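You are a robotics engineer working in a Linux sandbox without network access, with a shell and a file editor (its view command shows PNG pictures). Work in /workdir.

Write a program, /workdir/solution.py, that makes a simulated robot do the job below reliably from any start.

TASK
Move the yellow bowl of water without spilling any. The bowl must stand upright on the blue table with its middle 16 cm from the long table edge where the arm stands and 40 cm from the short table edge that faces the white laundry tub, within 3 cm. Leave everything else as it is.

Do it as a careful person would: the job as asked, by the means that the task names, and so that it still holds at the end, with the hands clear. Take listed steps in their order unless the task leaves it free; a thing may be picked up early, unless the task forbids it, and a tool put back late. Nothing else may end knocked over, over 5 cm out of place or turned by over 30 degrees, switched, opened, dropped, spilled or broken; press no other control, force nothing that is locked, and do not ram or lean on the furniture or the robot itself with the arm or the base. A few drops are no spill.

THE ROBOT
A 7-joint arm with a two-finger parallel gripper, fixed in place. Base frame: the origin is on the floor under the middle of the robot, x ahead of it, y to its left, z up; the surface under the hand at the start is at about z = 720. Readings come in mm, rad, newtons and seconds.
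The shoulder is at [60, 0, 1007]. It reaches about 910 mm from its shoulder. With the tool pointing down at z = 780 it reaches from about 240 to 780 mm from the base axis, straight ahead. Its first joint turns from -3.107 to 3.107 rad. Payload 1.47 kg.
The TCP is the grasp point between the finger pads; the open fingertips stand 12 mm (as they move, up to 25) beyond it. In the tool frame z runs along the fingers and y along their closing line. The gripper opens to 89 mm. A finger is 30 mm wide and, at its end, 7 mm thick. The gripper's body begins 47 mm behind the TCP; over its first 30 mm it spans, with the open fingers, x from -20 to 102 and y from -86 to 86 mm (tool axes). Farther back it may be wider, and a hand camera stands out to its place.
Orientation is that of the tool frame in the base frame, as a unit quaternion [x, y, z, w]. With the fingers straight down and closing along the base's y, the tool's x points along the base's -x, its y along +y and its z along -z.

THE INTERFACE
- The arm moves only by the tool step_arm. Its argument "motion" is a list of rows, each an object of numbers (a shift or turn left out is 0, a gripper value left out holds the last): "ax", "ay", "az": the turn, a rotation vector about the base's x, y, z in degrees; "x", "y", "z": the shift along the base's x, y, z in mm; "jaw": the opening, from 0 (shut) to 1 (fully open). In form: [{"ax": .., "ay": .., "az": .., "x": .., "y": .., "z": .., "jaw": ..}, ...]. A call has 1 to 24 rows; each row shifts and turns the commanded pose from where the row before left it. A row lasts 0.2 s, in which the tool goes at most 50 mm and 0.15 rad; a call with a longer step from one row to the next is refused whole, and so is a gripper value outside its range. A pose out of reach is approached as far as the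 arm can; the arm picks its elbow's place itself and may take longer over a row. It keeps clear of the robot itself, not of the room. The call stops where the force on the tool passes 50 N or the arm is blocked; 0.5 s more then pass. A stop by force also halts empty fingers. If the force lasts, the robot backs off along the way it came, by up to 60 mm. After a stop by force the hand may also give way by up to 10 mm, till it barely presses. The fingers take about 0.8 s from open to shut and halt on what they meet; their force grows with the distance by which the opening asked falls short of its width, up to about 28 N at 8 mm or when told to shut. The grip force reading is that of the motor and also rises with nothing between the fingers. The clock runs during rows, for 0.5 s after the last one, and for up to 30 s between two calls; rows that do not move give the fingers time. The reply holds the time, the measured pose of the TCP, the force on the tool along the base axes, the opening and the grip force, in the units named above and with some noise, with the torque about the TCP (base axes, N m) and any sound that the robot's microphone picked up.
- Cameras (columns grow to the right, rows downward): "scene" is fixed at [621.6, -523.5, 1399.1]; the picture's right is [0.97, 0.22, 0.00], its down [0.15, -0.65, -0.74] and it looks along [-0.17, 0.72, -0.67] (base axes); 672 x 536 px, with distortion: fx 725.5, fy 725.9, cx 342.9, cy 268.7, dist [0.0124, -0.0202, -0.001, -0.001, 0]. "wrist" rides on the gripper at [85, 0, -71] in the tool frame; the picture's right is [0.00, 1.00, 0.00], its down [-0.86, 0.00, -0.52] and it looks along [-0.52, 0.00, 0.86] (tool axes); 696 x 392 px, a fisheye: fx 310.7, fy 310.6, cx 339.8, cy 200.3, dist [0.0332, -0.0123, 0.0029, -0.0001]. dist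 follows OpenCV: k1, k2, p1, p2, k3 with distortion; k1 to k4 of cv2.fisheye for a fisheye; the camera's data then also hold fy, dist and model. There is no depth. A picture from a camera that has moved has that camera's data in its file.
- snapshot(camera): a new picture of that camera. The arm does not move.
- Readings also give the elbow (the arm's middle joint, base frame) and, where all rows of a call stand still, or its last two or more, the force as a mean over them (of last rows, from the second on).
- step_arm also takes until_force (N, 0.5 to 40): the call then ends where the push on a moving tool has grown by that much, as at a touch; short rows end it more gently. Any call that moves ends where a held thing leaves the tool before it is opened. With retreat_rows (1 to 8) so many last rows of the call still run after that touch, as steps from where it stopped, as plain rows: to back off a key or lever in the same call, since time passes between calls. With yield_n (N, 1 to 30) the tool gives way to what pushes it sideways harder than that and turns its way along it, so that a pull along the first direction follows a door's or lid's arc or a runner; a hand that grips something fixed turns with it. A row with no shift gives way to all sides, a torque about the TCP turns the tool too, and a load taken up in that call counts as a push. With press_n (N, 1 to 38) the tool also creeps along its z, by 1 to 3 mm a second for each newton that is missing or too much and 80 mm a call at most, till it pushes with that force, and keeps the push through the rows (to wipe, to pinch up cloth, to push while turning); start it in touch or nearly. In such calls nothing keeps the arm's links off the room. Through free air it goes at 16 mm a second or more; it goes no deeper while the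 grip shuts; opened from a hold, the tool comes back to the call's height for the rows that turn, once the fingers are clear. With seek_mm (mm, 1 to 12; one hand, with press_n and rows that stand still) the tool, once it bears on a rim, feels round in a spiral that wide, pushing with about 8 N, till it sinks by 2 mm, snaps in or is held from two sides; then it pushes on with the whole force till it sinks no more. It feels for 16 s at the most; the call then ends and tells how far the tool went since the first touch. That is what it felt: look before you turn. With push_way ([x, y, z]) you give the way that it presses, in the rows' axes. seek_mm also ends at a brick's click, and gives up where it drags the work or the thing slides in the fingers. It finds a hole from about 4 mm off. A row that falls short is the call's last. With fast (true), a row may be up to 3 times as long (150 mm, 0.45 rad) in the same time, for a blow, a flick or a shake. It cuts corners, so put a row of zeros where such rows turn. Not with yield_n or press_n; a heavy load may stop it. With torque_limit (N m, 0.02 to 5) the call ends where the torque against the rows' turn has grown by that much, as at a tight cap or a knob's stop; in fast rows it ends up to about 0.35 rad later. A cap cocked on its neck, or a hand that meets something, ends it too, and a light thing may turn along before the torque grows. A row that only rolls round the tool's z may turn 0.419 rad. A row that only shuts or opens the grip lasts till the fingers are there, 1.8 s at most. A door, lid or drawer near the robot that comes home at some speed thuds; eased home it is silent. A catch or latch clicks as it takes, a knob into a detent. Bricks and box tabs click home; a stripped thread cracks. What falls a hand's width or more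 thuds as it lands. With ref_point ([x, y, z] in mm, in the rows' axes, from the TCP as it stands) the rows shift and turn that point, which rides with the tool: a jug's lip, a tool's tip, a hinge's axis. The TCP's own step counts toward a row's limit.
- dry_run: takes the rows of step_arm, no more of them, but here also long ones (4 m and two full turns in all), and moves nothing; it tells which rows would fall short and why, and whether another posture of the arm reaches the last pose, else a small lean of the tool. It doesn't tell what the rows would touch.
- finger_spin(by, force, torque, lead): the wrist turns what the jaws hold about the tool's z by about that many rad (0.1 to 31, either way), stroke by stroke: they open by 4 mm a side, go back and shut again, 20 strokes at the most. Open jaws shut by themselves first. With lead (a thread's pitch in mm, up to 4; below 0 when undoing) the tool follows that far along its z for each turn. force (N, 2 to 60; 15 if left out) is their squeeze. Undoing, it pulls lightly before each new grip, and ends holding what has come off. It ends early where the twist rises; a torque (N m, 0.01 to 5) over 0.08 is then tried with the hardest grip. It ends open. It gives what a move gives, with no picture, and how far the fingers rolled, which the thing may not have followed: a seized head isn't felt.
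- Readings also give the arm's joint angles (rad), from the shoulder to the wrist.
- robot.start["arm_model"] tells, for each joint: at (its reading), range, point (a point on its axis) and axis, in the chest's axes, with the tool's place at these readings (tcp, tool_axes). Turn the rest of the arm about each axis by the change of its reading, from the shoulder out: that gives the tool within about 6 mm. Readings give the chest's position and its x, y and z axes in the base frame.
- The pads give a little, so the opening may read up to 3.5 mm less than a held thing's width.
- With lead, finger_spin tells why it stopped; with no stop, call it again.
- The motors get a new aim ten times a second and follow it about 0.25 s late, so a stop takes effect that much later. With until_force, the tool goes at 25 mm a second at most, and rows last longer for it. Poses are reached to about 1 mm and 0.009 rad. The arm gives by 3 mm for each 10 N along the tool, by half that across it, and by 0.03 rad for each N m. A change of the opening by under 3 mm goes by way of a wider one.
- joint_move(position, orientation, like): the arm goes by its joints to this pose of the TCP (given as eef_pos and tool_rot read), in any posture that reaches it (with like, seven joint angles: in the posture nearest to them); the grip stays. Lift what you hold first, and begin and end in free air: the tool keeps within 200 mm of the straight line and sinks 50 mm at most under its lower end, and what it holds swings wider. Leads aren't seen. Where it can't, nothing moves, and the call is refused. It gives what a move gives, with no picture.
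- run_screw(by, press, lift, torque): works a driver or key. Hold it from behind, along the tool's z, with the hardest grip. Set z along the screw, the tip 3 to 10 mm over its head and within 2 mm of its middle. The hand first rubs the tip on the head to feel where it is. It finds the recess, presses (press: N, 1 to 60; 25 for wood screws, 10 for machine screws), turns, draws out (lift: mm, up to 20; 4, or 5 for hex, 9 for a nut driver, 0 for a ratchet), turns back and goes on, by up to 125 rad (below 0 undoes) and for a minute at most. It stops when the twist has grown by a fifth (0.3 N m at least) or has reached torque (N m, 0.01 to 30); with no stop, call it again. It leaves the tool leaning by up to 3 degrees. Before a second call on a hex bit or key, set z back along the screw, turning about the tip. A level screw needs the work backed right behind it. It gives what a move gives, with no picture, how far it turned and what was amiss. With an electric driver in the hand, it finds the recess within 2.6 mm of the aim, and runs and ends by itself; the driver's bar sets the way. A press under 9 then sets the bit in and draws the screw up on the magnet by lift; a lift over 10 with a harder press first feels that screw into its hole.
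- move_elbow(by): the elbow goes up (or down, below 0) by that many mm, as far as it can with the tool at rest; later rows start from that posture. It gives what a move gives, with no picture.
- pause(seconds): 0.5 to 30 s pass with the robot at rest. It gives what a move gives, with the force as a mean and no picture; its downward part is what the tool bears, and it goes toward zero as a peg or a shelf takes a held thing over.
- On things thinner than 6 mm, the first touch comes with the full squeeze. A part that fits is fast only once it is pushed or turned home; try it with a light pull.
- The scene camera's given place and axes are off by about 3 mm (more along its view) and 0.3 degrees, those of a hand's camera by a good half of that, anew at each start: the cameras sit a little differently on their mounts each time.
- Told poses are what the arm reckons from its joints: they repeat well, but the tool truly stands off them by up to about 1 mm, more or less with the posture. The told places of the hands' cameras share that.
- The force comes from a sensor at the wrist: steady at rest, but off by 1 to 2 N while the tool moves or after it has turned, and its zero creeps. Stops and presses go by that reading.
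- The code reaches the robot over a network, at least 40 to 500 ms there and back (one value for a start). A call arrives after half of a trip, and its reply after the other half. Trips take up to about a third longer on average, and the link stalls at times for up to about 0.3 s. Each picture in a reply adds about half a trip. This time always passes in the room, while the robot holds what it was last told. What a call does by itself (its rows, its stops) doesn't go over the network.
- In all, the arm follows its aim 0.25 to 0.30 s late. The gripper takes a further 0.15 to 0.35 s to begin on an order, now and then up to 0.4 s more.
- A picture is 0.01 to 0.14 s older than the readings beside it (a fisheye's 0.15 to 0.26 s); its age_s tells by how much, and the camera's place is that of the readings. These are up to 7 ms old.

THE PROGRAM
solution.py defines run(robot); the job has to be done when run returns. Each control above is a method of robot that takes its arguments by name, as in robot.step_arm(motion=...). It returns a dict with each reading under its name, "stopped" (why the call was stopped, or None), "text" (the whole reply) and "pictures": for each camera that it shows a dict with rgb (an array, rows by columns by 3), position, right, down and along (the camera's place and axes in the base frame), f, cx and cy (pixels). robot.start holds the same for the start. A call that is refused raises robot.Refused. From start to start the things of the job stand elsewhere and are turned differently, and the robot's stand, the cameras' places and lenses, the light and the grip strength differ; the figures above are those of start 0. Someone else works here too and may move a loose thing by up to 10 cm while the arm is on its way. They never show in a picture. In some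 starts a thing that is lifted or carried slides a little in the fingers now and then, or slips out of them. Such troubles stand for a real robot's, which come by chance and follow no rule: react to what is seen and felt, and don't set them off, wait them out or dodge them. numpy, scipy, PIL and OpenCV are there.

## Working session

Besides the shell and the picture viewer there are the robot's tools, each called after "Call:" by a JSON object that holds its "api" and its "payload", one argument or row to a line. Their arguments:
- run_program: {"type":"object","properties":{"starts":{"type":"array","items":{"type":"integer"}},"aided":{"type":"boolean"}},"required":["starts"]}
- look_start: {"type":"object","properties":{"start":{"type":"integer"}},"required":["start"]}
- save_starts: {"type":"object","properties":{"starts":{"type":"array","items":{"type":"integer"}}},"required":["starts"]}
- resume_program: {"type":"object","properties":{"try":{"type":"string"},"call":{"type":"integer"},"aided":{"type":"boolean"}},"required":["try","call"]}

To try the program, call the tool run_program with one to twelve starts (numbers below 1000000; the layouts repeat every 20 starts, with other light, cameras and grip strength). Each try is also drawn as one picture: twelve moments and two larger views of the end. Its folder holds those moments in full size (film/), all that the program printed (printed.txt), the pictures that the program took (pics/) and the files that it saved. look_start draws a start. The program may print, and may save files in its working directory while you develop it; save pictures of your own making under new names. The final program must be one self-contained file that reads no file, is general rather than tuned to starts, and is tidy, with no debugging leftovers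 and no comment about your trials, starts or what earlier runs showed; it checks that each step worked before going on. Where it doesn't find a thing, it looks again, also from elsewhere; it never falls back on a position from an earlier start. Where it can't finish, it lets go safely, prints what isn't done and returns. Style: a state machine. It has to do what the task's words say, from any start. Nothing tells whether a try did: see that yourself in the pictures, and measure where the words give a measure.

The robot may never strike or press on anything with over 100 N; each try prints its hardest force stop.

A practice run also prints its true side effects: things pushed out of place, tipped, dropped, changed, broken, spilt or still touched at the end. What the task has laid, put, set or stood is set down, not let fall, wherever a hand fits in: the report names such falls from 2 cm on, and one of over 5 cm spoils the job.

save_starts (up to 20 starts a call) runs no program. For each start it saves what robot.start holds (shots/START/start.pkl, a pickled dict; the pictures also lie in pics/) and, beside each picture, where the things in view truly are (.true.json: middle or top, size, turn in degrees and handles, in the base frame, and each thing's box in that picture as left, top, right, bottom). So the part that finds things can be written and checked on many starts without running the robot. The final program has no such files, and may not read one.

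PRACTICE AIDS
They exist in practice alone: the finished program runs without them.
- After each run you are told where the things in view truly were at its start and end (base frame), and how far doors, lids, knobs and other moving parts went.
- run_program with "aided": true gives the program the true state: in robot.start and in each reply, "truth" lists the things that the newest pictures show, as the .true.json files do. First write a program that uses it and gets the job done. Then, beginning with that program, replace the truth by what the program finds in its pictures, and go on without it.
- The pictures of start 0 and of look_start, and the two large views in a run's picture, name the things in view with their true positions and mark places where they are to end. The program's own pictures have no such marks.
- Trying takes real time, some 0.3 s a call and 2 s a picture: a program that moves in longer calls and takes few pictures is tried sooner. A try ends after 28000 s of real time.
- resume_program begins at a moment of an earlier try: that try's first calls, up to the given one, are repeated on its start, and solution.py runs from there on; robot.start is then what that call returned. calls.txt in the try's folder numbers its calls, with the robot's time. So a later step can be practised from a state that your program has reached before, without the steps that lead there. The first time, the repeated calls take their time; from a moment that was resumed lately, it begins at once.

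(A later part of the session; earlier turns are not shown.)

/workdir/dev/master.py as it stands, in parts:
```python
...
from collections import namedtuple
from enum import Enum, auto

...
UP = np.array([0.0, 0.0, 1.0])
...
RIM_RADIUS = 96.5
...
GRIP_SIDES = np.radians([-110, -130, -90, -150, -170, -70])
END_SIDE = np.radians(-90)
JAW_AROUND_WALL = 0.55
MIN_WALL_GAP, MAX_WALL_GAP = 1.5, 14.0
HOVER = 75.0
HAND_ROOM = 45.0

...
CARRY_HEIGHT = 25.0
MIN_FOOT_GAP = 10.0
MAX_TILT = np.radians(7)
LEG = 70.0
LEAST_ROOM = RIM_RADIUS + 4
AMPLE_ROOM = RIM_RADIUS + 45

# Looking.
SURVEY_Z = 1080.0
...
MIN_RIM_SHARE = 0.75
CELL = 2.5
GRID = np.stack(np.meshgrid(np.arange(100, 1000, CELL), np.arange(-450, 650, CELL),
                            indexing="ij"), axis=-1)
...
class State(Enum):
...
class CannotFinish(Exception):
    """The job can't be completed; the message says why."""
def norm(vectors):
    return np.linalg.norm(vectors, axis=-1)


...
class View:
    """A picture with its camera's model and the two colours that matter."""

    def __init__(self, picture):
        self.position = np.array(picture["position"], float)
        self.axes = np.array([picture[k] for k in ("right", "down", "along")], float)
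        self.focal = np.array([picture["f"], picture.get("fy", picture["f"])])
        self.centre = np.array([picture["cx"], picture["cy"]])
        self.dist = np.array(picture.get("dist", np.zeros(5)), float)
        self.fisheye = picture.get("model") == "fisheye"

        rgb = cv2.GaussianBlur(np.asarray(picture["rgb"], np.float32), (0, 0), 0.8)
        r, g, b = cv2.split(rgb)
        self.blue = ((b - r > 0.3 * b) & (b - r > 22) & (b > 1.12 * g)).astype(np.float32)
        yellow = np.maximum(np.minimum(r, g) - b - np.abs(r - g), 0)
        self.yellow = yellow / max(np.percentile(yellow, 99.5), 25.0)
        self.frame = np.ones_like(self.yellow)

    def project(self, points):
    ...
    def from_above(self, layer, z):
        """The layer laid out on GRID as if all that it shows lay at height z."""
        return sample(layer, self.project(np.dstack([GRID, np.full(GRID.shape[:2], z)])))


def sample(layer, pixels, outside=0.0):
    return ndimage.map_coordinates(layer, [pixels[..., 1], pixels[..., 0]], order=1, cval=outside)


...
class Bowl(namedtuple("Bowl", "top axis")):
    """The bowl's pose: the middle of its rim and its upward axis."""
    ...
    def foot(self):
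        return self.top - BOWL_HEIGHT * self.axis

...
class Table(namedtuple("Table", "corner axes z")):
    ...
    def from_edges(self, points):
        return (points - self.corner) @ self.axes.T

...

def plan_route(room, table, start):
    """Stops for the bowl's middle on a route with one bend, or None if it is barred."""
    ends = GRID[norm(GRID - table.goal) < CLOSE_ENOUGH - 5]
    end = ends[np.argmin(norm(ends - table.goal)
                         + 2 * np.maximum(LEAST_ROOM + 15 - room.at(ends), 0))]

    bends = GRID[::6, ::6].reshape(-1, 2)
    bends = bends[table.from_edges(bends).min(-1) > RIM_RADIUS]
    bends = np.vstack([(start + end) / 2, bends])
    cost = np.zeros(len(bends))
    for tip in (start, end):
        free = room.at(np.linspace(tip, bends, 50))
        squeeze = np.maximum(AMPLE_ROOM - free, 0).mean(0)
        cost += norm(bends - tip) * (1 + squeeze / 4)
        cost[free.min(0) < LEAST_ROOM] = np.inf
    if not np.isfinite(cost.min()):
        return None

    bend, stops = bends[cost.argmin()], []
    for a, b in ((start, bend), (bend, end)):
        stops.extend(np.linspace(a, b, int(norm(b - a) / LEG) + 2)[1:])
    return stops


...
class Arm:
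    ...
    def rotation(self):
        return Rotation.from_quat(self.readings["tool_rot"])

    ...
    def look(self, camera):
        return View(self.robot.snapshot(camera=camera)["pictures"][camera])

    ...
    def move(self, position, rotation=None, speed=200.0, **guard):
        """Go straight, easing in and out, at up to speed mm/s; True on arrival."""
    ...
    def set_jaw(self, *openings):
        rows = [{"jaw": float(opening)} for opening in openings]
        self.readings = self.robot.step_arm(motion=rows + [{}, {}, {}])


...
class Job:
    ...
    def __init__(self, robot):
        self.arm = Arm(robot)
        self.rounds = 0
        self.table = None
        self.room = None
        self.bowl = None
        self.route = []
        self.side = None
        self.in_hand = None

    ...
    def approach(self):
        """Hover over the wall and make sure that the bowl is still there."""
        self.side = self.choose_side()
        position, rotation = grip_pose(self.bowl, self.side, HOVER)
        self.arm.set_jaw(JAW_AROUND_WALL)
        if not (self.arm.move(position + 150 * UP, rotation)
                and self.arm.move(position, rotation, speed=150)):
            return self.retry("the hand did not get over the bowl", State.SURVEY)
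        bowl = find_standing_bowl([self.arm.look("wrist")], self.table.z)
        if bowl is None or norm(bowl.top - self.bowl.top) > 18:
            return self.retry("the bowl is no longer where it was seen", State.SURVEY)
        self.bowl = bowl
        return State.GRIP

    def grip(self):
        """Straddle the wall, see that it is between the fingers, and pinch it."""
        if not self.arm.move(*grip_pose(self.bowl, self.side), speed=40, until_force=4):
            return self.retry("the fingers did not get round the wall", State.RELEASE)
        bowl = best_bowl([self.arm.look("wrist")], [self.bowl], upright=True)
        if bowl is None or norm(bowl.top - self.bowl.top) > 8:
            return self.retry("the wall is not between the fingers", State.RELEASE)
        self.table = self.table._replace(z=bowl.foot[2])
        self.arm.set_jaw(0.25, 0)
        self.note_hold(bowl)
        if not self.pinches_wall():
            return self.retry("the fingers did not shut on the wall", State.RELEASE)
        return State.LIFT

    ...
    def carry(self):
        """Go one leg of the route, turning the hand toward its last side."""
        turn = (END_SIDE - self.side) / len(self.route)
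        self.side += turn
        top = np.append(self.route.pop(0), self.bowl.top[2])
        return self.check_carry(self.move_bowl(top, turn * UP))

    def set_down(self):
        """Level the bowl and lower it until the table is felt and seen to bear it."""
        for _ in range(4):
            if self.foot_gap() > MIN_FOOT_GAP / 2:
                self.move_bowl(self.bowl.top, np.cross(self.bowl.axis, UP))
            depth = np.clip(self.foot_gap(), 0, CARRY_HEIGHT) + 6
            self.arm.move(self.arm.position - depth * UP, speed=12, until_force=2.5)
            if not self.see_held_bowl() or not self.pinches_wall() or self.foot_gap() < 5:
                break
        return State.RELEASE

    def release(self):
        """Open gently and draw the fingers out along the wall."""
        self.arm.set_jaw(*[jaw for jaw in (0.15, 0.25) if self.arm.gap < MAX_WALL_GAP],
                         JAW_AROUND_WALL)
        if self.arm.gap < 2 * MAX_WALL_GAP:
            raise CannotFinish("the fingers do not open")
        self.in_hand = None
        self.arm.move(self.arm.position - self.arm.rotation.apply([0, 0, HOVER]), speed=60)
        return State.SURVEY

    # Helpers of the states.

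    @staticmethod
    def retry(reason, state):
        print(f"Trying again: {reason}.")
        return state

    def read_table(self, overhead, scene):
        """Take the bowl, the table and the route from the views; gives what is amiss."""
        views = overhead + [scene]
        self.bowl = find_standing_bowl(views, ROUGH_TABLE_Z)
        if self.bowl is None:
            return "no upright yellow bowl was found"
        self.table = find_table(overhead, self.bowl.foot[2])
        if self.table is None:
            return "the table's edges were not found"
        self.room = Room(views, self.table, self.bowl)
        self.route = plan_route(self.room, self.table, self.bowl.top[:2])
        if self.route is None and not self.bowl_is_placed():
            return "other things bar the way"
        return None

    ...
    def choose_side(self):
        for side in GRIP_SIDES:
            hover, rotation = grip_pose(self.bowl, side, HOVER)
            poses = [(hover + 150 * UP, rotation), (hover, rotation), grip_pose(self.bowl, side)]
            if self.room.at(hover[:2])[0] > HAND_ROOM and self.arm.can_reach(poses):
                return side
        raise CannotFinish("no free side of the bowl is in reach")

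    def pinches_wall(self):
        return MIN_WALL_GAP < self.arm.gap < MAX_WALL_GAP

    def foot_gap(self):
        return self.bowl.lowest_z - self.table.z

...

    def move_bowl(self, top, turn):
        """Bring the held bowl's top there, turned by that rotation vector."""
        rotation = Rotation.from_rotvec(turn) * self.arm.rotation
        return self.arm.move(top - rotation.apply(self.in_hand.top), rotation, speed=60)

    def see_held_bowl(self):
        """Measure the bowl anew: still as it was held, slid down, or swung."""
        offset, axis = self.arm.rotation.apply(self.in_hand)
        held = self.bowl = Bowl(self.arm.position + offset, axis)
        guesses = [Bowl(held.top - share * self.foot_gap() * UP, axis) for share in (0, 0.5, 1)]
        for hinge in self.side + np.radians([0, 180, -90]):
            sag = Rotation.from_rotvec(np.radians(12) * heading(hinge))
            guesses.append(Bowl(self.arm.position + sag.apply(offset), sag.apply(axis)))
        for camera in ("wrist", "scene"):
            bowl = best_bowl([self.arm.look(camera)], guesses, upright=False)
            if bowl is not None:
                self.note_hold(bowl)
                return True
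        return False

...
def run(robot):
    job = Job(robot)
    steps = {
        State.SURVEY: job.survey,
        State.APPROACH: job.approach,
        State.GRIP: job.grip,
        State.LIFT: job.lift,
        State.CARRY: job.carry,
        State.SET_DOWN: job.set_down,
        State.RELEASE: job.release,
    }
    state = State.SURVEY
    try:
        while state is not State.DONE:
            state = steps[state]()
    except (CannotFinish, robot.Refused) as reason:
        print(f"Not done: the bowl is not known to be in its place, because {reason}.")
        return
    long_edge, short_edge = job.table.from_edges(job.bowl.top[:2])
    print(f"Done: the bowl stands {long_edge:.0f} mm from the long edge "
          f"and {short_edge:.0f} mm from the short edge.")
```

```bash
cd /workdir; cat runs/005_start8/log.txt runs/005_start9/log.txt; python3 -c "
import cv2,numpy as np
s=[cv2.imread(f'runs/005_start{i}/room0.png') for i in [8,9,13,14,15,16]]
cv2.imwrite('/workdir/pics/w.png',np.vstack([np.hstack(s[:3]),np.hstack(s[3:])]))"
```

```text
survey > APPROACH 11.4 B [ 748.6 -126.5  755.8] [0. 0.] gap 0.0 ([750.0, -124.0, 758.0], 0) jaw 89.0 F [0.1, -0.6, 0.0] q [ 0.3  0.4  0.   1.2 -0.1  1.9  3. ] 
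  goal [498.7 169. ] z 717.8 route [[684.0, -125.0], [619.0, -123.0], [555.0, -122.0], [490.0, -120.0], [492.0, -62.0], [493.0, -4.0], [494.0, 54.0], [496.0, 112.0], [498.0, 170.0]]
approach > GRIP 22.1 B [ 746.2 -124.1  757.5] [0. 0.] gap 1.8 ([750.0, -124.0, 758.0], 0) jaw 48.6 F [0.8, 0.1, 0.2] q [ 0.   0.8 -0.7  1.4  1.   1.2  2.9] 
grip > LIFT 30.0 B [ 746.3 -123.6  757.3] [0. 0.] gap 0.0 ([747.0, -123.0, 759.0], 1) jaw 4.5 F [-0.2, -0.7, 0.1] q [ 0.1  0.9 -0.7  1.4  1.1  1.1  2.9] 
lift > CARRY 32.2 B [ 744.2 -121.1  782.9] [-0.6  0. ] gap 24.9 ([747.0, -122.0, 783.0], 0) jaw 3.8 F [-0.1, -0.5, -2.5] q [ 0.1  0.9 -0.7  1.4  1.1  1.1  2.9] 
carry > CARRY 35.2 B [ 684.8 -125.6  782.3] [-0.6  0. ] gap 24.4 ([688.0, -126.0, 783.0], 0) jaw 4.5 F [0.0, -0.2, -2.0] q [ 0.1  0.8 -0.7  1.6  1.   1.1  2.7] 
carry > CARRY 38.3 B [ 618.8 -123.4  782.2] [-0.3  0. ] gap 24.5 ([623.0, -123.0, 783.0], 0) jaw 4.5 F [0.0, -0.3, -1.9] q [ 0.2  0.6 -0.8  1.9  1.   1.   2.6] 
carry > CARRY 41.4 B [ 555.9 -121.   781.9] [-0.6 -0.1] gap 23.9 ([559.0, -121.0, 783.0], 1) jaw 4.5 F [0.0, 0.1, -2.4] q [ 0.2  0.5 -0.8  2.   0.9  1.   2.4] 
carry > CARRY 44.6 B [ 490.5 -120.   782.5] [-0.7 -0.3] gap 24.3 ([494.0, -120.0, 784.0], 1) jaw 4.5 F [-0.1, -0.5, -1.7] q [ 0.2  0.4 -0.8  2.2  0.9  1.   2.3] 
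carry > CARRY 47.7 B [491.9 -62.2 782.2] [-0.7 -0.6] gap 23.9 ([495.0, -62.0, 784.0], 1) jaw 4.5 F [0.1, -0.1, -2.3] q [ 0.3  0.3 -0.8  2.3  0.8  0.9  2.3] 
carry > CARRY 50.8 B [493.2  -2.9 782.2] [-0.4 -0.6] gap 24.1 ([497.0, -3.0, 784.0], 0) jaw 4.5 F [0.0, -0.5, -2.3] q [ 0.4  0.3 -0.8  2.3  0.8  0.9  2.4] 
carry > CARRY 53.8 B [495.1  54.  782.1] [-0.8 -0.4] gap 23.8 ([498.0, 54.0, 783.0], 1) jaw 4.5 F [0.0, -0.3, -2.4] q [ 0.5  0.2 -0.7  2.4  0.8  0.8  2.5] 
carry > CARRY 56.9 B [496.3 112.8 782.4] [-0.5 -0.3] gap 24.4 ([499.0, 114.0, 784.0], 0) jaw 4.5 F [0.2, -0.4, -2.0] q [ 0.6  0.2 -0.6  2.3  0.8  0.8  2.5] 
carry > SET_DOWN 60.0 B [497.4 169.9 782.2] [-1.  -0.3] gap 23.8 ([501.0, 171.0, 783.0], 1) jaw 4.5 F [0.0, -0.1, -2.0] q [ 0.7  0.3 -0.6  2.3  0.8  0.8  2.5] 
set_down > RELEASE 65.8 B [497.6 169.4 757.9] [0.4 0. ] gap 0.2 ([500.0, 171.0, 759.0], 1) jaw 4.5 F [-0.3, -0.3, -1.6] q [ 0.6  0.3 -0.6  2.3  0.9  0.8  2.5] stopped in row 17: the force on the tool changed b
release > SURVEY 72.5 B [497.6 169.4 757.9] [0.4 0. ] gap 0.2 ([501.0, 171.0, 758.0], 0) jaw 48.6 F [-0.2, -0.4, 0.3] q [ 0.7  0.2 -0.7  2.3  0.7  0.9  2.7] 
survey > DONE 79.5 B [498.7 167.9 756. ] [0. 0.] gap 0.0 ([501.0, 171.0, 758.0], 0) jaw 48.6 F [-0.2, 0.0, -0.1] q [ 0.3  0.4  0.   1.2 -0.1  1.9  3. ] 
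  goal [498.7 169.2] z 718.0 route [[498.0, 169.0], [498.0, 170.0]]
survey > APPROACH 5.6 B [564.5 -98.  754.4] [0. 0.] gap 0.0 ([566.0, -96.0, 758.0], 0) jaw 88.8 F [-0.9, -1.6, -0.2] q [ 0.3  0.4  0.1  1.2 -0.1  1.9  3. ] 
  goal [452.9 223.1] z 716.4 route [[520.0, -80.0], [475.0, -63.0], [430.0, -45.0], [436.0, 22.0], [441.0, 89.0], [447.0, 156.0], [452.0, 222.0]]
approach > GRIP 14.2 B [566.7 -97.9 754.7] [0. 0.] gap 0.3 ([566.0, -96.0, 758.0], 0) jaw 48.7 F [0.4, 0.2, 0.7] q [-0.3  0.4 -0.3  2.   0.6  1.   2.6] 
grip > LIFT 21.5 B [567.2 -98.  755.1] [0. 0.] gap 0.0 ([564.0, -98.0, 760.0], 2) jaw 3.1 F [-0.1, -0.3, -0.2] q [-0.3  0.5 -0.2  2.   0.7  0.8  2.5] 
lift > CARRY 23.5 B [564.8 -99.5 781.8] [-0.5 -1.7] gap 24.8 ([564.0, -98.0, 786.0], 2) jaw 3.1 F [-0.1, -0.1, -2.1] q [-0.3  0.4 -0.3  2.   0.7  0.9  2.5] 
carry > CARRY 25.8 B [520.8 -79.3 782.3] [-0.4 -1.9] gap 25.2 ([520.0, -78.0, 786.0], 2) jaw 3.1 F [0.4, -0.2, -2.1] q [-0.2  0.3 -0.3  2.2  0.6  0.9  2.5] 
carry > SET_DOWN 28.1 B [480.6 -54.1 756.9] [-1.   1.6] gap -0.3 ([480.0, -53.0, 761.0], 2) jaw 6.0 F [1.0, -0.3, 1.3] q [-0.2  0.2 -0.3  2.3  0.6  0.8  2.4] 
set_down > RELEASE 30.1 B [479.6 -53.8 755.5] [-0.5  0.6] gap -0.4 ([478.0, -53.0, 759.0], 1) jaw 6.5 F [-0.8, 0.8, 0.9] q [-0.2  0.2 -0.3  2.3  0.6  0.8  2.4] stopped in row 4: the force on the tool changed by
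release > SURVEY 36.2 B [479.6 -53.8 755.5] [-0.5  0.6] gap -0.4 ([479.0, -53.0, 758.0], 0) jaw 48.7 F [-0.8, 0.0, 0.0] q [-0.3  0.1 -0.3  2.3  0.5  1.   2.5] 
survey > APPROACH 42.6 B [478.6 -54.  754.2] [0. 0.] gap 0.0 ([479.0, -53.0, 758.0], 0) jaw 48.7 F [-1.6, -1.8, -0.9] q [ 0.3  0.4  0.1  1.2 -0.1  1.9  3. ] 
  goal [454.  223.1] z 716.2 route [[430.0, -30.0], [436.0, 33.0], [442.0, 96.0], [449.0, 159.0], [455.0, 222.0]]
approach > GRIP 50.7 B [480.  -54.9 754.5] [0. 0.] gap 0.3 ([479.0, -53.0, 758.0], 0) jaw 48.7 F [-0.1, 0.3, -0.1] q [-0.2  0.1 -0.4  2.3  0.5  0.9  2.5] 
grip > LIFT 57.6 B [480.3 -54.7 754.9] [0. 0.] gap 0.0 ([483.0, -57.0, 760.0], 1) jaw 4.1 F [0.6, -0.4, -0.2] q [-0.2  0.2 -0.3  2.4  0.7  0.7  2.4] 
lift > CARRY 59.7 B [483.8 -58.9 781.4] [ 0.8 -1.9] gap 24.3 ([483.0, -57.0, 785.0], 2) jaw 4.1 F [0.0, 0.1, -2.1] q [-0.2  0.2 -0.3  2.4  0.7  0.8  2.5] 
carry > CARRY 62.6 B [426.7 -27.2 783.7] [ 3.4 -3.5] gap 23.6 ([426.0, -26.0, 787.0], 4) jaw 3.1 F [0.0, -0.3, -1.9] q [-0.1  0.  -0.3  2.6  0.6  0.7  2.4] 
carry > CARRY 65.5 B [433.5  35.2 783.5] [ 3.5 -3.1] gap 23.6 ([432.0, 36.0, 787.0], 4) jaw 3.1 F [-0.4, -0.4, -2.0] q [-0.1  0.  -0.2  2.6  0.7  0.7  2.5] 
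carry > CARRY 68.4 B [441.2  98.8 783.2] [ 3.4 -3. ] gap 23.5 ([440.0, 99.0, 787.0], 4) jaw 3.1 F [-0.2, -0.9, -2.0] q [ 0.   0.  -0.1  2.6  0.7  0.6  2.6] 
carry > CARRY 71.3 B [446.3 159.5 783.6] [ 3.4 -2.5] gap 24.2 ([445.0, 161.0, 787.0], 4) jaw 3.1 F [-0.4, -0.8, -1.9] q [ 0.1  0.  -0.1  2.6  0.7  0.6  2.6] 
carry > SET_DOWN 74.2 B [452.1 224.4 783.6] [ 3.8 -2.1] gap 24.0 ([451.0, 225.0, 787.0], 4) jaw 3.1 F [-0.8, -1.2, -2.0] q [0.2 0.1 0.  2.5 0.7 0.6 2.7] 
set_down > RELEASE 80.1 B [454.7 223.4 755.2] [0.1 0. ] gap 0.2 ([453.0, 224.0, 758.0], 0) jaw 3.1 F [0.4, -0.3, -1.8] q [0.2 0.2 0.1 2.5 0.8 0.4 2.6] stopped in row 20: the force on the tool changed b
release > SURVEY 86.2 B [454.7 223.4 755.2] [0.1 0. ] gap 0.2 ([453.0, 224.0, 758.0], 0) jaw 49.2 F [0.3, -0.5, 0.1] q [ 0.2 -0.1 -0.   2.5  0.6  0.6  2.8] 
survey > DONE 93.0 B [454.4 223.3 751.2] [0. 0.] gap 0.0 ([453.0, 224.0, 758.0], 0) jaw 49.2 F [-0.7, -1.3, -0.2] q [ 0.3  0.4  0.   1.2 -0.1  1.9  2.9] 
  goal [453.4 220.8] z 713.2 route [[453.0, 219.0], [452.0, 215.0]]
```

View /workdir/pics/w.png

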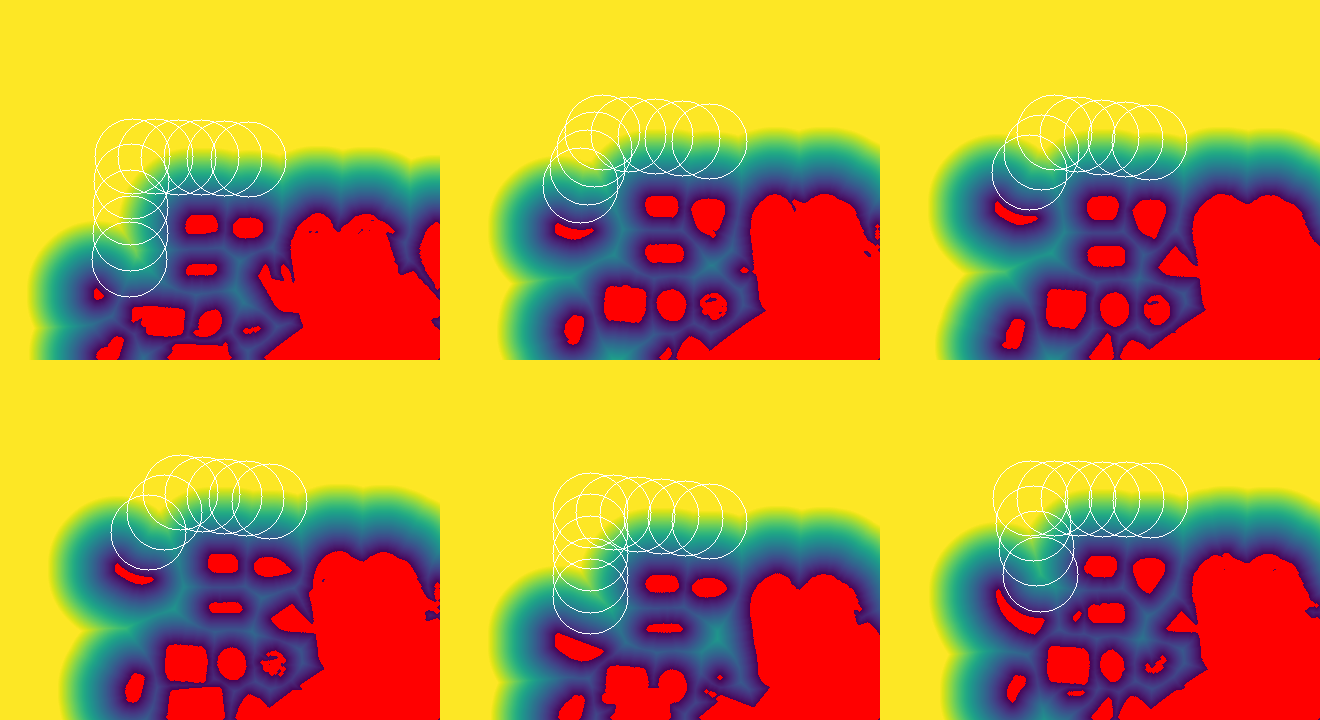

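View /workdir/runs/005_start8/film.png

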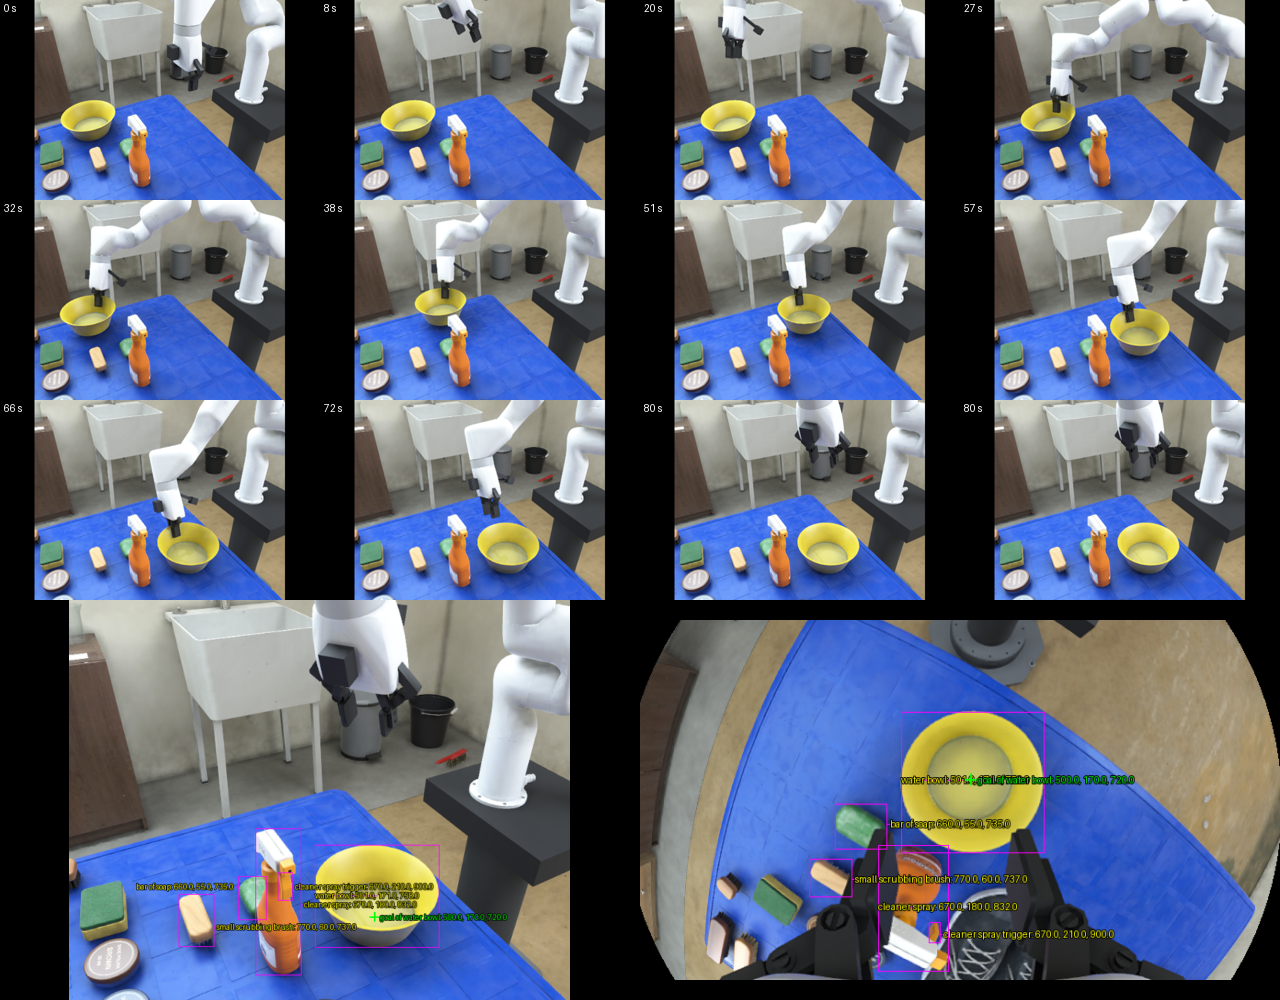

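```bash
cd /workdir; python3 - <<'E'
s=open('dev/master.py').read()
def rep(a,b):
    global s
    assert s.count(a)==1,a
    s=s.replace(a,b)
rep("and the two colours that matter","and the colours that matter")
rep("""        self.frame = np.ones_like""","""        chroma = np.ptp(rgb, axis=2)
        vivid = (chroma > 0.35 * rgb.max(2)) & (chroma > 30) & (b < np.maximum(r, g))
        self.vivid = vivid.astype(np.float32)
        self.frame = np.ones_like""")
rep('''        return sample(layer, self.project(np.dstack([GRID, np.full(GRID.shape[:2], z)])))
''','''        return sample(layer, self.project(grid_at(z)))


def grid_at(z):
    return np.dstack([GRID, np.full(GRID.shape[:2], z)])
''')
rep('''def plan_route(''','''class Watch:
    """Tells from the fixed camera whether a thing has come or gone near the route."""

    def __init__(self, scene, table, bowl):
        self.table = table
        self.bare, self.things = self.layers(scene, bowl)

    def layers(self, scene, bowl):
        rays = grid_at(self.table.z) - scene.position
        past_bowl = norm(np.cross(rays, bowl.top - scene.position)) / norm(rays)
        watched = (past_bowl > RIM_RADIUS + 15) & (self.table.from_edges(GRID).min(-1) > 20)
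        return [watched & (scene.from_above(layer, self.table.z) > 0.5)
                for layer in (scene.blue, scene.vivid)]

    def changed_area(self, scene, bowl, route):
        bare, things = self.layers(scene, bowl)
        changed = ndimage.binary_opening(bare & self.things | things & self.bare, iterations=2)
        near = norm(GRID[changed][:, None] - np.array(route)).min(1) < 2 * LEAST_ROOM
        return near.sum() * CELL ** 2


def plan_route(''')
rep("MIN_WALL_GAP, MAX_WALL_GAP = 1.5, 14.0","MIN_WALL_GAP, MAX_WALL_GAP = 1.0, 14.0")
rep("MIN_FOOT_GAP = 10.0\n","MIN_FOOT_GAP = 10.0\nSTANDING_GAP = 4.0\n")
rep("AMPLE_ROOM = RIM_RADIUS + 45\n","AMPLE_ROOM = RIM_RADIUS + 45\nMAX_CHANGED_AREA = 1200.0\n")
rep("""        self.room = None
""","""        self.room = None
        self.watch = None
""")
rep("""        self.side = None
""","""        self.sides = list(GRIP_SIDES)
        self.side = None
""")
rep('''self.retry("the hand did not get over the bowl", State.SURVEY)''','''self.change_side("the hand did not get over the bowl", State.SURVEY)''')
rep('''self.retry("the fingers did not get round the wall", State.RELEASE)''','''self.change_side("the fingers did not get round the wall", State.RELEASE)''')
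rep('''self.retry("the wall is not between the fingers", State.RELEASE)''','''self.change_side("the wall is not between the fingers", State.RELEASE)''')
rep('''self.retry("the fingers did not shut on the wall", State.RELEASE)''','''self.change_side("the fingers did not shut on the wall", State.RELEASE)''')
rep('''        if bowl is None or norm(bowl.top - self.bowl.top) > 18:
''','''        if bowl is None:
            return self.change_side("the bowl is not seen from above its wall", State.SURVEY)
        if norm(bowl.top[:2] - self.bowl.top[:2]) > 15:
''')
rep('''    def read_table(''','''    def change_side(self, reason, state):
        self.sides.remove(self.side)
        self.sides.append(self.side)
        return self.retry(reason, state)

    def read_table(''')
rep("for side in GRIP_SIDES:","for side in self.sides:")
rep('''        self.route = plan_route(''','''        self.watch = Watch(scene, self.table, self.bowl)
        self.route = plan_route(''')
rep('''        turn = (END_SIDE - self.side)''','''        scene = self.arm.look("scene")
        if self.watch.changed_area(scene, self.bowl, self.route) > MAX_CHANGED_AREA:
            return self.retry("something near the route has been moved", State.SET_DOWN)
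        turn = (END_SIDE - self.side)''')
rep("        turn = (END_SIDE - self.side) / len(self.route)\n","        turn = np.clip((END_SIDE - self.side) / len(self.route), -LEG_TURN, LEG_TURN)\n")
rep("LEG = 70.0\n","LEG = 70.0\nLEG_TURN = np.radians(15)\n")
a=s.index("    def set_down"); b=s.index("    # Helpers of the states")
s=s[:a]+'''    def set_down(self):
        """Level the bowl and lower it until the table is felt and seen to bear it."""
        for _ in range(4):
            if self.foot_gap() > STANDING_GAP:
                self.move_bowl(self.bowl.top, np.cross(self.bowl.axis, UP))
            depth = np.clip(self.foot_gap(), 0, CARRY_HEIGHT) + 6
            self.arm.move(self.arm.position - depth * UP, speed=12, until_force=2.5)
            self.see_held_bowl()
            if self.foot_gap() < STANDING_GAP:
                break
        return State.RELEASE

    def release(self):
        """Open gently and draw the fingers out along the wall.

        Fingers that are shut on nothing open only a little, lest they shove the bowl.
        """
        if self.pinches_wall():
            self.arm.set_jaw(0.15, 0.25, JAW_AROUND_WALL)
        else:
            self.arm.set_jaw(0.15 if self.arm.gap <= MIN_WALL_GAP else JAW_AROUND_WALL)
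        self.in_hand = None
        if self.arm.gap < MIN_OPEN_GAP:
            raise CannotFinish("the fingers do not open")
        self.arm.move(self.arm.position - self.arm.rotation.apply([0, 0, HOVER]), speed=60)
        return State.SURVEY

    def let_go(self):
        """Leave the bowl standing and the hand clear of it."""
        if self.in_hand is not None:
            with suppress(self.arm.robot.Refused):
                self.set_down()
            with suppress(self.arm.robot.Refused, CannotFinish):
                self.release()

'''+s[b:]
rep("""            if self.foot_gap() > STANDING_GAP:
                self.move_bowl(self.bowl.top, np.cross(self.bowl.axis, UP))
""","""            if self.bowl.foot[2] - self.table.z > STANDING_GAP:
                self.move_bowl(self.bowl.top, np.cross(self.bowl.axis, UP))
                self.bowl = self.bowl_as_held()
""")
rep('''    def move_bowl(''','''    def bowl_as_held(self):
        offset, axis = self.arm.rotation.apply(self.in_hand)
        return Bowl(self.arm.position + offset, axis)

    def move_bowl(''')
rep('''        offset, axis = self.arm.rotation.apply(self.in_hand)
        held = self.bowl = Bowl(self.arm.position + offset, axis)
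        guesses = [Bowl(held.top - share''','''        top, axis = self.bowl = self.bowl_as_held()
        offset = top - self.arm.position
        guesses = [Bowl(top - share''')
rep("HOVER = 75.0\n","MIN_OPEN_GAP = 10.0\nHOVER = 75.0\n")
rep("from enum import","from contextlib import suppress\nfrom enum import")
rep('''        if not self.pinches_wall():
            return self.retry("the bowl has left''','''        if not self.pinches_wall() and self.foot_gap() < STANDING_GAP:
            return self.retry("the bowl has left''')
rep('''        print(f"Not done''','''        job.let_go()
        print(f"Not done''')
open('dev/master.py','w').write(s)
E
cat >> dev/tail.py <<'E'
_ca=Watch.changed_area
def _ca2(self,*a):
    v=_ca(self,*a); print('  changed',v,file=_LOG); return v
Watch.changed_area=_ca2
_fb=fit_bowl
def best_bowl(views,guesses,upright):
    b,s=max((_fb(views,g,upright) for g in guesses),key=lambda f:f[1]); print('  share %.2f'%s,len(views),upright,file=_LOG)
    return b if s>MIN_RIM_SHARE else None
E
cat dev/master.py dev/tail.py > solution.py
```

```text
(no output)
```

Call:
{"api": "run_program", "payload": {
  "starts": [17,18,19,20,21,22,23,24,25,26,27,30]
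}}

```text
start 17: the program ran to its end; ended at 106 s after 68 calls; force stops 0; side effects: none; picture: runs/006_start17/film.png
truly, at the start (base frame, mm): water bowl middle [687.0, -69.0, 758.0], turned 179.0 degrees; cleaner spray trigger middle [670.0, 260.0, 900.0], turned to -0.0 degrees (shut 0.0, open 20.0); cleaner spray middle [670.0, 230.0, 832.0], turned -90.0 degrees; bar of soap middle [660.0, 105.0, 735.0], turned -90.0 degrees; small scrubbing brush middle [770.0, 110.0, 737.0], turned -90.0 degrees; trainer middle [775.0, 385.0, 777.0], turned -177.0 degrees
truly, at the end (base frame, mm): water bowl middle [503.0, 224.0, 758.0], turned -151.0 degrees; cleaner spray trigger middle [670.0, 260.0, 900.0], turned to -0.0 degrees (shut 0.0, open 20.0); cleaner spray middle [670.0, 230.0, 832.0], turned -90.0 degrees; bar of soap middle [660.0, 105.0, 735.0], turned -90.0 degrees; small scrubbing brush middle [770.0, 110.0, 737.0], turned -90.0 degrees
truly, parts that move: cleaner spray trigger turns from 0 (shut) to 20 (open) degrees: -0 at the start, -0 to -0 on the way, -0 at the end
Trying again: the bowl has slid in the fingers.
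Done: the bowl stands 161 mm from the long edge and 404 mm from the short edge.

start 18: the program ran to its end; ended at 97 s after 54 calls; force stops 0; side effects: none; picture: runs/006_start18/film.png
truly, at the start (base frame, mm): water bowl middle [640.0, -136.0, 758.0], turned 176.0 degrees; bar of soap middle [560.0, 55.0, 735.0], turned -90.0 degrees; small scrubbing brush middle [670.0, 60.0, 737.0], turned -90.0 degrees; cleaner spray middle [570.0, 180.0, 832.0], turned -90.0 degrees; cleaner spray trigger middle [570.0, 210.0, 900.0], turned to -0.0 degrees (shut 0.0, open 20.0); sponge middle [800.0, -35.0, 736.0]; brown polish lid middle [800.0, 80.0, 738.0], turned 80.0 degrees; polish dauber middle [850.0, -155.0, 739.0], turned -100.0 degrees; brown polish tin middle [800.0, 80.0, 729.0], turned 80.0 degrees; black polish lid middle [800.0, 180.0, 738.0], turned 100.0 degrees; black polish tin middle [800.0, 180.0, 729.0], turned 100.0 degrees
truly, at the end (base frame, mm): water bowl middle [406.0, 173.0, 758.0], turned -163.0 degrees; cleaner spray trigger middle [570.0, 210.0, 900.0], turned to -0.0 degrees (shut 0.0, open 20.0); cleaner spray middle [570.0, 180.0, 832.0], turned -90.0 degrees; bar of soap middle [560.0, 55.0, 735.0], turned -90.0 degrees; small scrubbing brush middle [670.0, 60.0, 737.0], turned -90.0 degrees; trainer middle [675.0, 335.0, 777.0], turned -177.0 degrees; black polish lid middle [800.0, 180.0, 738.0], turned 100.0 degrees; brown polish lid middle [800.0, 80.0, 738.0], turned 80.0 degrees
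truly, parts that move: cleaner spray trigger turns from 0 (shut) to 20 (open) degrees: -0 at the start, -0 to -0 on the way, -0 at the end
Done: the bowl stands 163 mm from the long edge and 399 mm from the short edge.

start 19: the program ran to its end; ended at 66 s after 51 calls; force stops 0; side effects: none; picture: runs/006_start19/film.png
truly, at the start (base frame, mm): water bowl middle [609.0, -109.0, 758.0], turned -88.0 degrees; bar of soap middle [560.0, 105.0, 735.0], turned -90.0 degrees; small scrubbing brush middle [670.0, 110.0, 737.0], turned -90.0 degrees
truly, at the end (base frame, mm): water bowl middle [402.0, 223.0, 758.0], turned -71.0 degrees; cleaner spray trigger middle [570.0, 260.0, 900.0], turned to -0.0 degrees (shut 0.0, open 20.0); cleaner spray middle [570.0, 230.0, 832.0], turned -90.0 degrees; bar of soap middle [560.0, 105.0, 735.0], turned -90.0 degrees; small scrubbing brush middle [670.0, 110.0, 737.0], turned -90.0 degrees; trainer middle [675.0, 385.0, 777.0], turned -177.0 degrees; brown polish lid middle [800.0, 130.0, 738.0], turned 80.0 degrees; black polish lid middle [800.0, 230.0, 738.0], turned 100.0 degrees; brown polish tin middle [800.0, 130.0, 729.0], turned 80.0 degrees
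truly, parts that move: cleaner spray trigger turns from 0 (shut) to 20 (open) degrees: -0 at the start, -0 to -0 on the way, -0 at the end
Done: the bowl stands 161 mm from the long edge and 403 mm from the short edge.

start 20: the program ran to its end; ended at 75 s after 51 calls; force stops 0; side effects: none; picture: runs/006_start20/film.png
truly, at the start (base frame, mm): water bowl middle [621.0, -54.0, 758.0], turned -92.0 degrees; bar of soap middle [610.0, 105.0, 735.0], turned -90.0 degrees; cleaner spray middle [620.0, 230.0, 832.0], turned -90.0 degrees; small scrubbing brush middle [720.0, 110.0, 737.0], turned -90.0 degrees; cleaner spray trigger middle [620.0, 260.0, 900.0], turned to -0.0 degrees (shut 0.0, open 20.0); sponge middle [850.0, 15.0, 736.0]
truly, at the end (base frame, mm): water bowl middle [454.0, 223.0, 758.0], turned -72.0 degrees; cleaner spray trigger middle [620.0, 260.0, 900.0], turned to -0.0 degrees (shut 0.0, open 20.0); cleaner spray middle [620.0, 230.0, 832.0], turned -90.0 degrees; bar of soap middle [610.0, 105.0, 735.0], turned -90.0 degrees; small scrubbing brush middle [720.0, 110.0, 737.0], turned -90.0 degrees
truly, parts that move: cleaner spray trigger turns from 0 (shut) to 20 (open) degrees: -0 at the start, -0 to -0 on the way, -0 at the end
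Done: the bowl stands 161 mm from the long edge and 398 mm from the short edge.

start 21: the program ran to its end; ended at 131 s after 92 calls; force stops 0; side effects: none; picture: runs/006_start21/film.png
truly, at the start (base frame, mm): water bowl middle [638.0, -65.0, 758.0], turned -79.0 degrees; cleaner spray trigger middle [670.0, 261.0, 900.0], turned to -0.0 degrees (shut 0.0, open 20.0); cleaner spray middle [670.0, 230.0, 832.0], turned -90.0 degrees; bar of soap middle [660.0, 105.0, 735.0], turned -90.0 degrees; small scrubbing brush middle [770.0, 110.0, 737.0], turned -90.0 degrees; brown polish lid middle [900.0, 130.0, 738.0], turned 80.0 degrees; trainer middle [775.0, 385.0, 777.0], turned -177.0 degrees; brown polish tin middle [900.0, 130.0, 729.0], turned 80.0 degrees; sponge middle [900.0, 15.0, 736.0]; black polish lid middle [900.0, 230.0, 738.0], turned 100.0 degrees
truly, at the end (base frame, mm): water bowl middle [503.0, 223.0, 758.0], turned -36.0 degrees; cleaner spray trigger middle [670.0, 261.0, 900.0], turned to -0.0 degrees (shut 0.0, open 20.0); cleaner spray middle [670.0, 230.0, 832.0], turned -90.0 degrees; bar of soap middle [660.0, 105.0, 735.0], turned -90.0 degrees; small scrubbing brush middle [770.0, 110.0, 737.0], turned -90.0 degrees
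truly, parts that move: cleaner spray trigger turns from 0 (shut) to 20 (open) degrees: -0 at the start, -0 to -0 on the way, -0 at the end
Trying again: the bowl has slid in the fingers.
Trying again: the bowl has slid in the fingers.
Done: the bowl stands 162 mm from the long edge and 400 mm from the short edge.

start 22: the program ran to its end; ended at 80 s after 54 calls; force stops 0; side effects: none; picture: runs/006_start22/film.png
truly, at the start (base frame, mm): water bowl middle [702.0, -62.0, 758.0], turned 0.0 degrees; bar of soap middle [610.0, 105.0, 735.0], turned -90.0 degrees; cleaner spray middle [620.0, 230.0, 832.0], turned -90.0 degrees; cleaner spray trigger middle [620.0, 260.0, 900.0], turned to -0.0 degrees (shut 0.0, open 20.0); small scrubbing brush middle [720.0, 110.0, 737.0], turned -90.0 degrees
truly, at the end (base frame, mm): water bowl middle [450.0, 224.0, 758.0], turned 21.0 degrees; cleaner spray trigger middle [620.0, 260.0, 900.0], turned to -0.0 degrees (shut 0.0, open 20.0); cleaner spray middle [620.0, 230.0, 832.0], turned -90.0 degrees; bar of soap middle [610.0, 105.0, 735.0], turned -90.0 degrees; small scrubbing brush middle [720.0, 110.0, 737.0], turned -90.0 degrees
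truly, parts that move: cleaner spray trigger turns from 0 (shut) to 20 (open) degrees: -0 at the start, -0 to -0 on the way, -0 at the end
Done: the bowl stands 158 mm from the long edge and 397 mm from the short edge.

start 23: the program ran to its end; ended at 70 s after 48 calls; force stops 0; side effects: none; picture: runs/006_start23/film.png
truly, at the start (base frame, mm): water bowl middle [628.0, -89.0, 758.0], turned -91.0 degrees
truly, at the end (base frame, mm): water bowl middle [455.0, 229.0, 758.0], turned -71.0 degrees; cleaner spray trigger middle [620.0, 261.0, 900.0], turned to -0.0 degrees (shut 0.0, open 20.0); cleaner spray middle [620.0, 230.0, 832.0], turned -90.0 degrees; bar of soap middle [610.0, 105.0, 735.0], turned -90.0 degrees; small scrubbing brush middle [720.0, 110.0, 737.0], turned -90.0 degrees
truly, parts that move: cleaner spray trigger turns from 0 (shut) to 20 (open) degrees: -0 at the start, -0 to -0 on the way, -0 at the end
Done: the bowl stands 163 mm from the long edge and 402 mm from the short edge.

start 24: the program ran to its end; ended at 79 s after 48 calls; force stops 0; side effects: none; picture: runs/006_start24/film.png
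truly, at the start (base frame, mm): water bowl middle [580.0, -85.0, 758.0], turned 169.0 degrees; bar of soap middle [610.0, 105.0, 735.0], turned -90.0 degrees; cleaner spray middle [620.0, 230.0, 832.0], turned -90.0 degrees; cleaner spray trigger middle [620.0, 260.0, 900.0], turned to -0.0 degrees (shut 0.0, open 20.0); small scrubbing brush middle [720.0, 110.0, 737.0], turned -90.0 degrees
truly, at the end (base frame, mm): water bowl middle [456.0, 223.0, 758.0], turned -173.0 degrees; cleaner spray trigger middle [620.0, 260.0, 900.0], turned to -0.0 degrees (shut 0.0, open 20.0); cleaner spray middle [620.0, 230.0, 832.0], turned -90.0 degrees; bar of soap middle [610.0, 105.0, 735.0], turned -90.0 degrees; small scrubbing brush middle [720.0, 110.0, 737.0], turned -90.0 degrees
truly, parts that move: cleaner spray trigger turns from 0 (shut) to 20 (open) degrees: -0 at the start, -0 to -0 on the way, -0 at the end
Done: the bowl stands 159 mm from the long edge and 394 mm from the short edge.

start 25: the program ran to its end; ended at 83 s after 51 calls; force stops 0; side effects: none; picture: runs/006_start25/film.png
truly, at the start (base frame, mm): water bowl middle [624.0, -86.0, 758.0], turned -11.0 degrees; cleaner spray trigger middle [570.0, 260.0, 900.0], turned to -0.0 degrees (shut 0.0, open 20.0); cleaner spray middle [570.0, 230.0, 832.0], turned -90.0 degrees; bar of soap middle [560.0, 105.0, 735.0], turned -90.0 degrees; trainer middle [675.0, 385.0, 777.0], turned -177.0 degrees
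truly, at the end (base frame, mm): water bowl middle [409.0, 226.0, 758.0], turned 10.0 degrees; cleaner spray trigger middle [570.0, 260.0, 900.0], turned to -0.0 degrees (shut 0.0, open 20.0); cleaner spray middle [570.0, 230.0, 832.0], turned -90.0 degrees; bar of soap middle [560.0, 105.0, 735.0], turned -90.0 degrees; small scrubbing brush middle [670.0, 110.0, 737.0], turned -90.0 degrees; trainer middle [675.0, 385.0, 777.0], turned -177.0 degrees; brown polish lid middle [800.0, 130.0, 738.0], turned 80.0 degrees; black polish lid middle [800.0, 230.0, 738.0], turned 100.0 degrees; brown polish tin middle [800.0, 130.0, 729.0], turned 80.0 degrees
truly, parts that move: cleaner spray trigger turns from 0 (shut) to 20 (open) degrees: -0 at the start, -0 to -0 on the way, -0 at the end
Done: the bowl stands 165 mm from the long edge and 401 mm from the short edge.

start 26: the program ran to its end; ended at 62 s after 42 calls; force stops 0; side effects: none; picture: runs/006_start26/film.png
truly, at the start (base frame, mm): water bowl middle [463.0, -14.0, 758.0], turned 84.0 degrees; cleaner spray trigger middle [620.0, 260.0, 900.0], turned to -0.0 degrees (shut 0.0, open 20.0); cleaner spray middle [620.0, 230.0, 832.0], turned -90.0 degrees; bar of soap middle [610.0, 105.0, 735.0], turned -90.0 degrees; small scrubbing brush middle [720.0, 110.0, 737.0], turned -90.0 degrees; trainer middle [725.0, 385.0, 777.0], turned -177.0 degrees; trainer middle [728.0, 502.0, 777.0], turned 180.0 degrees; black polish lid middle [850.0, 230.0, 738.0], turned 100.0 degrees; black polish tin middle [850.0, 230.0, 729.0], turned 100.0 degrees; brown polish lid middle [850.0, 130.0, 738.0], turned 80.0 degrees
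truly, at the end (base frame, mm): water bowl middle [451.0, 222.0, 758.0], turned 103.0 degrees; cleaner spray trigger middle [620.0, 260.0, 900.0], turned to -0.0 degrees (shut 0.0, open 20.0); cleaner spray middle [620.0, 230.0, 832.0], turned -90.0 degrees; bar of soap middle [610.0, 105.0, 735.0], turned -90.0 degrees; small scrubbing brush middle [720.0, 110.0, 737.0], turned -90.0 degrees
truly, parts that move: cleaner spray trigger turns from 0 (shut) to 20 (open) degrees: -0 at the start, -0 to -0 on the way, -0 at the end
Done: the bowl stands 161 mm from the long edge and 401 mm from the short edge.

start 27: the program ran to its end; ended at 71 s after 54 calls; force stops 0; side effects: none; picture: runs/006_start27/film.png
truly, at the start (base frame, mm): water bowl middle [634.0, -125.0, 758.0], turned 82.0 degrees; bar of soap middle [560.0, 55.0, 735.0], turned -90.0 degrees
truly, at the end (base frame, mm): water bowl middle [405.0, 177.0, 758.0], turned 103.0 degrees; cleaner spray trigger middle [570.0, 210.0, 900.0], turned to -0.0 degrees (shut 0.0, open 20.0); cleaner spray middle [570.0, 180.0, 832.0], turned -90.0 degrees; bar of soap middle [560.0, 55.0, 735.0], turned -90.0 degrees; small scrubbing brush middle [670.0, 60.0, 737.0], turned -90.0 degrees; trainer middle [675.0, 335.0, 777.0], turned -177.0 degrees; black polish lid middle [800.0, 180.0, 738.0], turned 100.0 degrees; brown polish lid middle [800.0, 80.0, 738.0], turned 80.0 degrees
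truly, parts that move: cleaner spray trigger turns from 0 (shut) to 20 (open) degrees: -0 at the start, -0 to -0 on the way, -0 at the end
Done: the bowl stands 161 mm from the long edge and 404 mm from the short edge.

start 30: the program ran to its end; ended at 102 s after 68 calls; force stops 0; side effects: none; picture: runs/006_start30/film.png
truly, at the start (base frame, mm): water bowl middle [638.0, -37.0, 758.0], turned -175.0 degrees; bar of soap middle [660.0, 155.0, 735.0], turned -90.0 degrees; cleaner spray trigger middle [670.0, 310.0, 900.0], turned to -0.0 degrees (shut 0.0, open 20.0); cleaner spray middle [670.0, 280.0, 832.0], turned -90.0 degrees; small scrubbing brush middle [770.0, 160.0, 737.0], turned -90.0 degrees
truly, at the end (base frame, mm): water bowl middle [502.0, 270.0, 758.0], turned -154.0 degrees; cleaner spray trigger middle [670.0, 310.0, 900.0], turned to -0.0 degrees (shut 0.0, open 20.0); cleaner spray middle [670.0, 280.0, 832.0], turned -90.0 degrees; bar of soap middle [660.0, 155.0, 735.0], turned -90.0 degrees; small scrubbing brush middle [770.0, 160.0, 737.0], turned -90.0 degrees
truly, parts that move: cleaner spray trigger turns from 0 (shut) to 20 (open) degrees: -0 at the start, -0 to -0 on the way, -0 at the end
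Trying again: the bowl has slid in the fingers.
Done: the bowl stands 160 mm from the long edge and 397 mm from the short edge.
```

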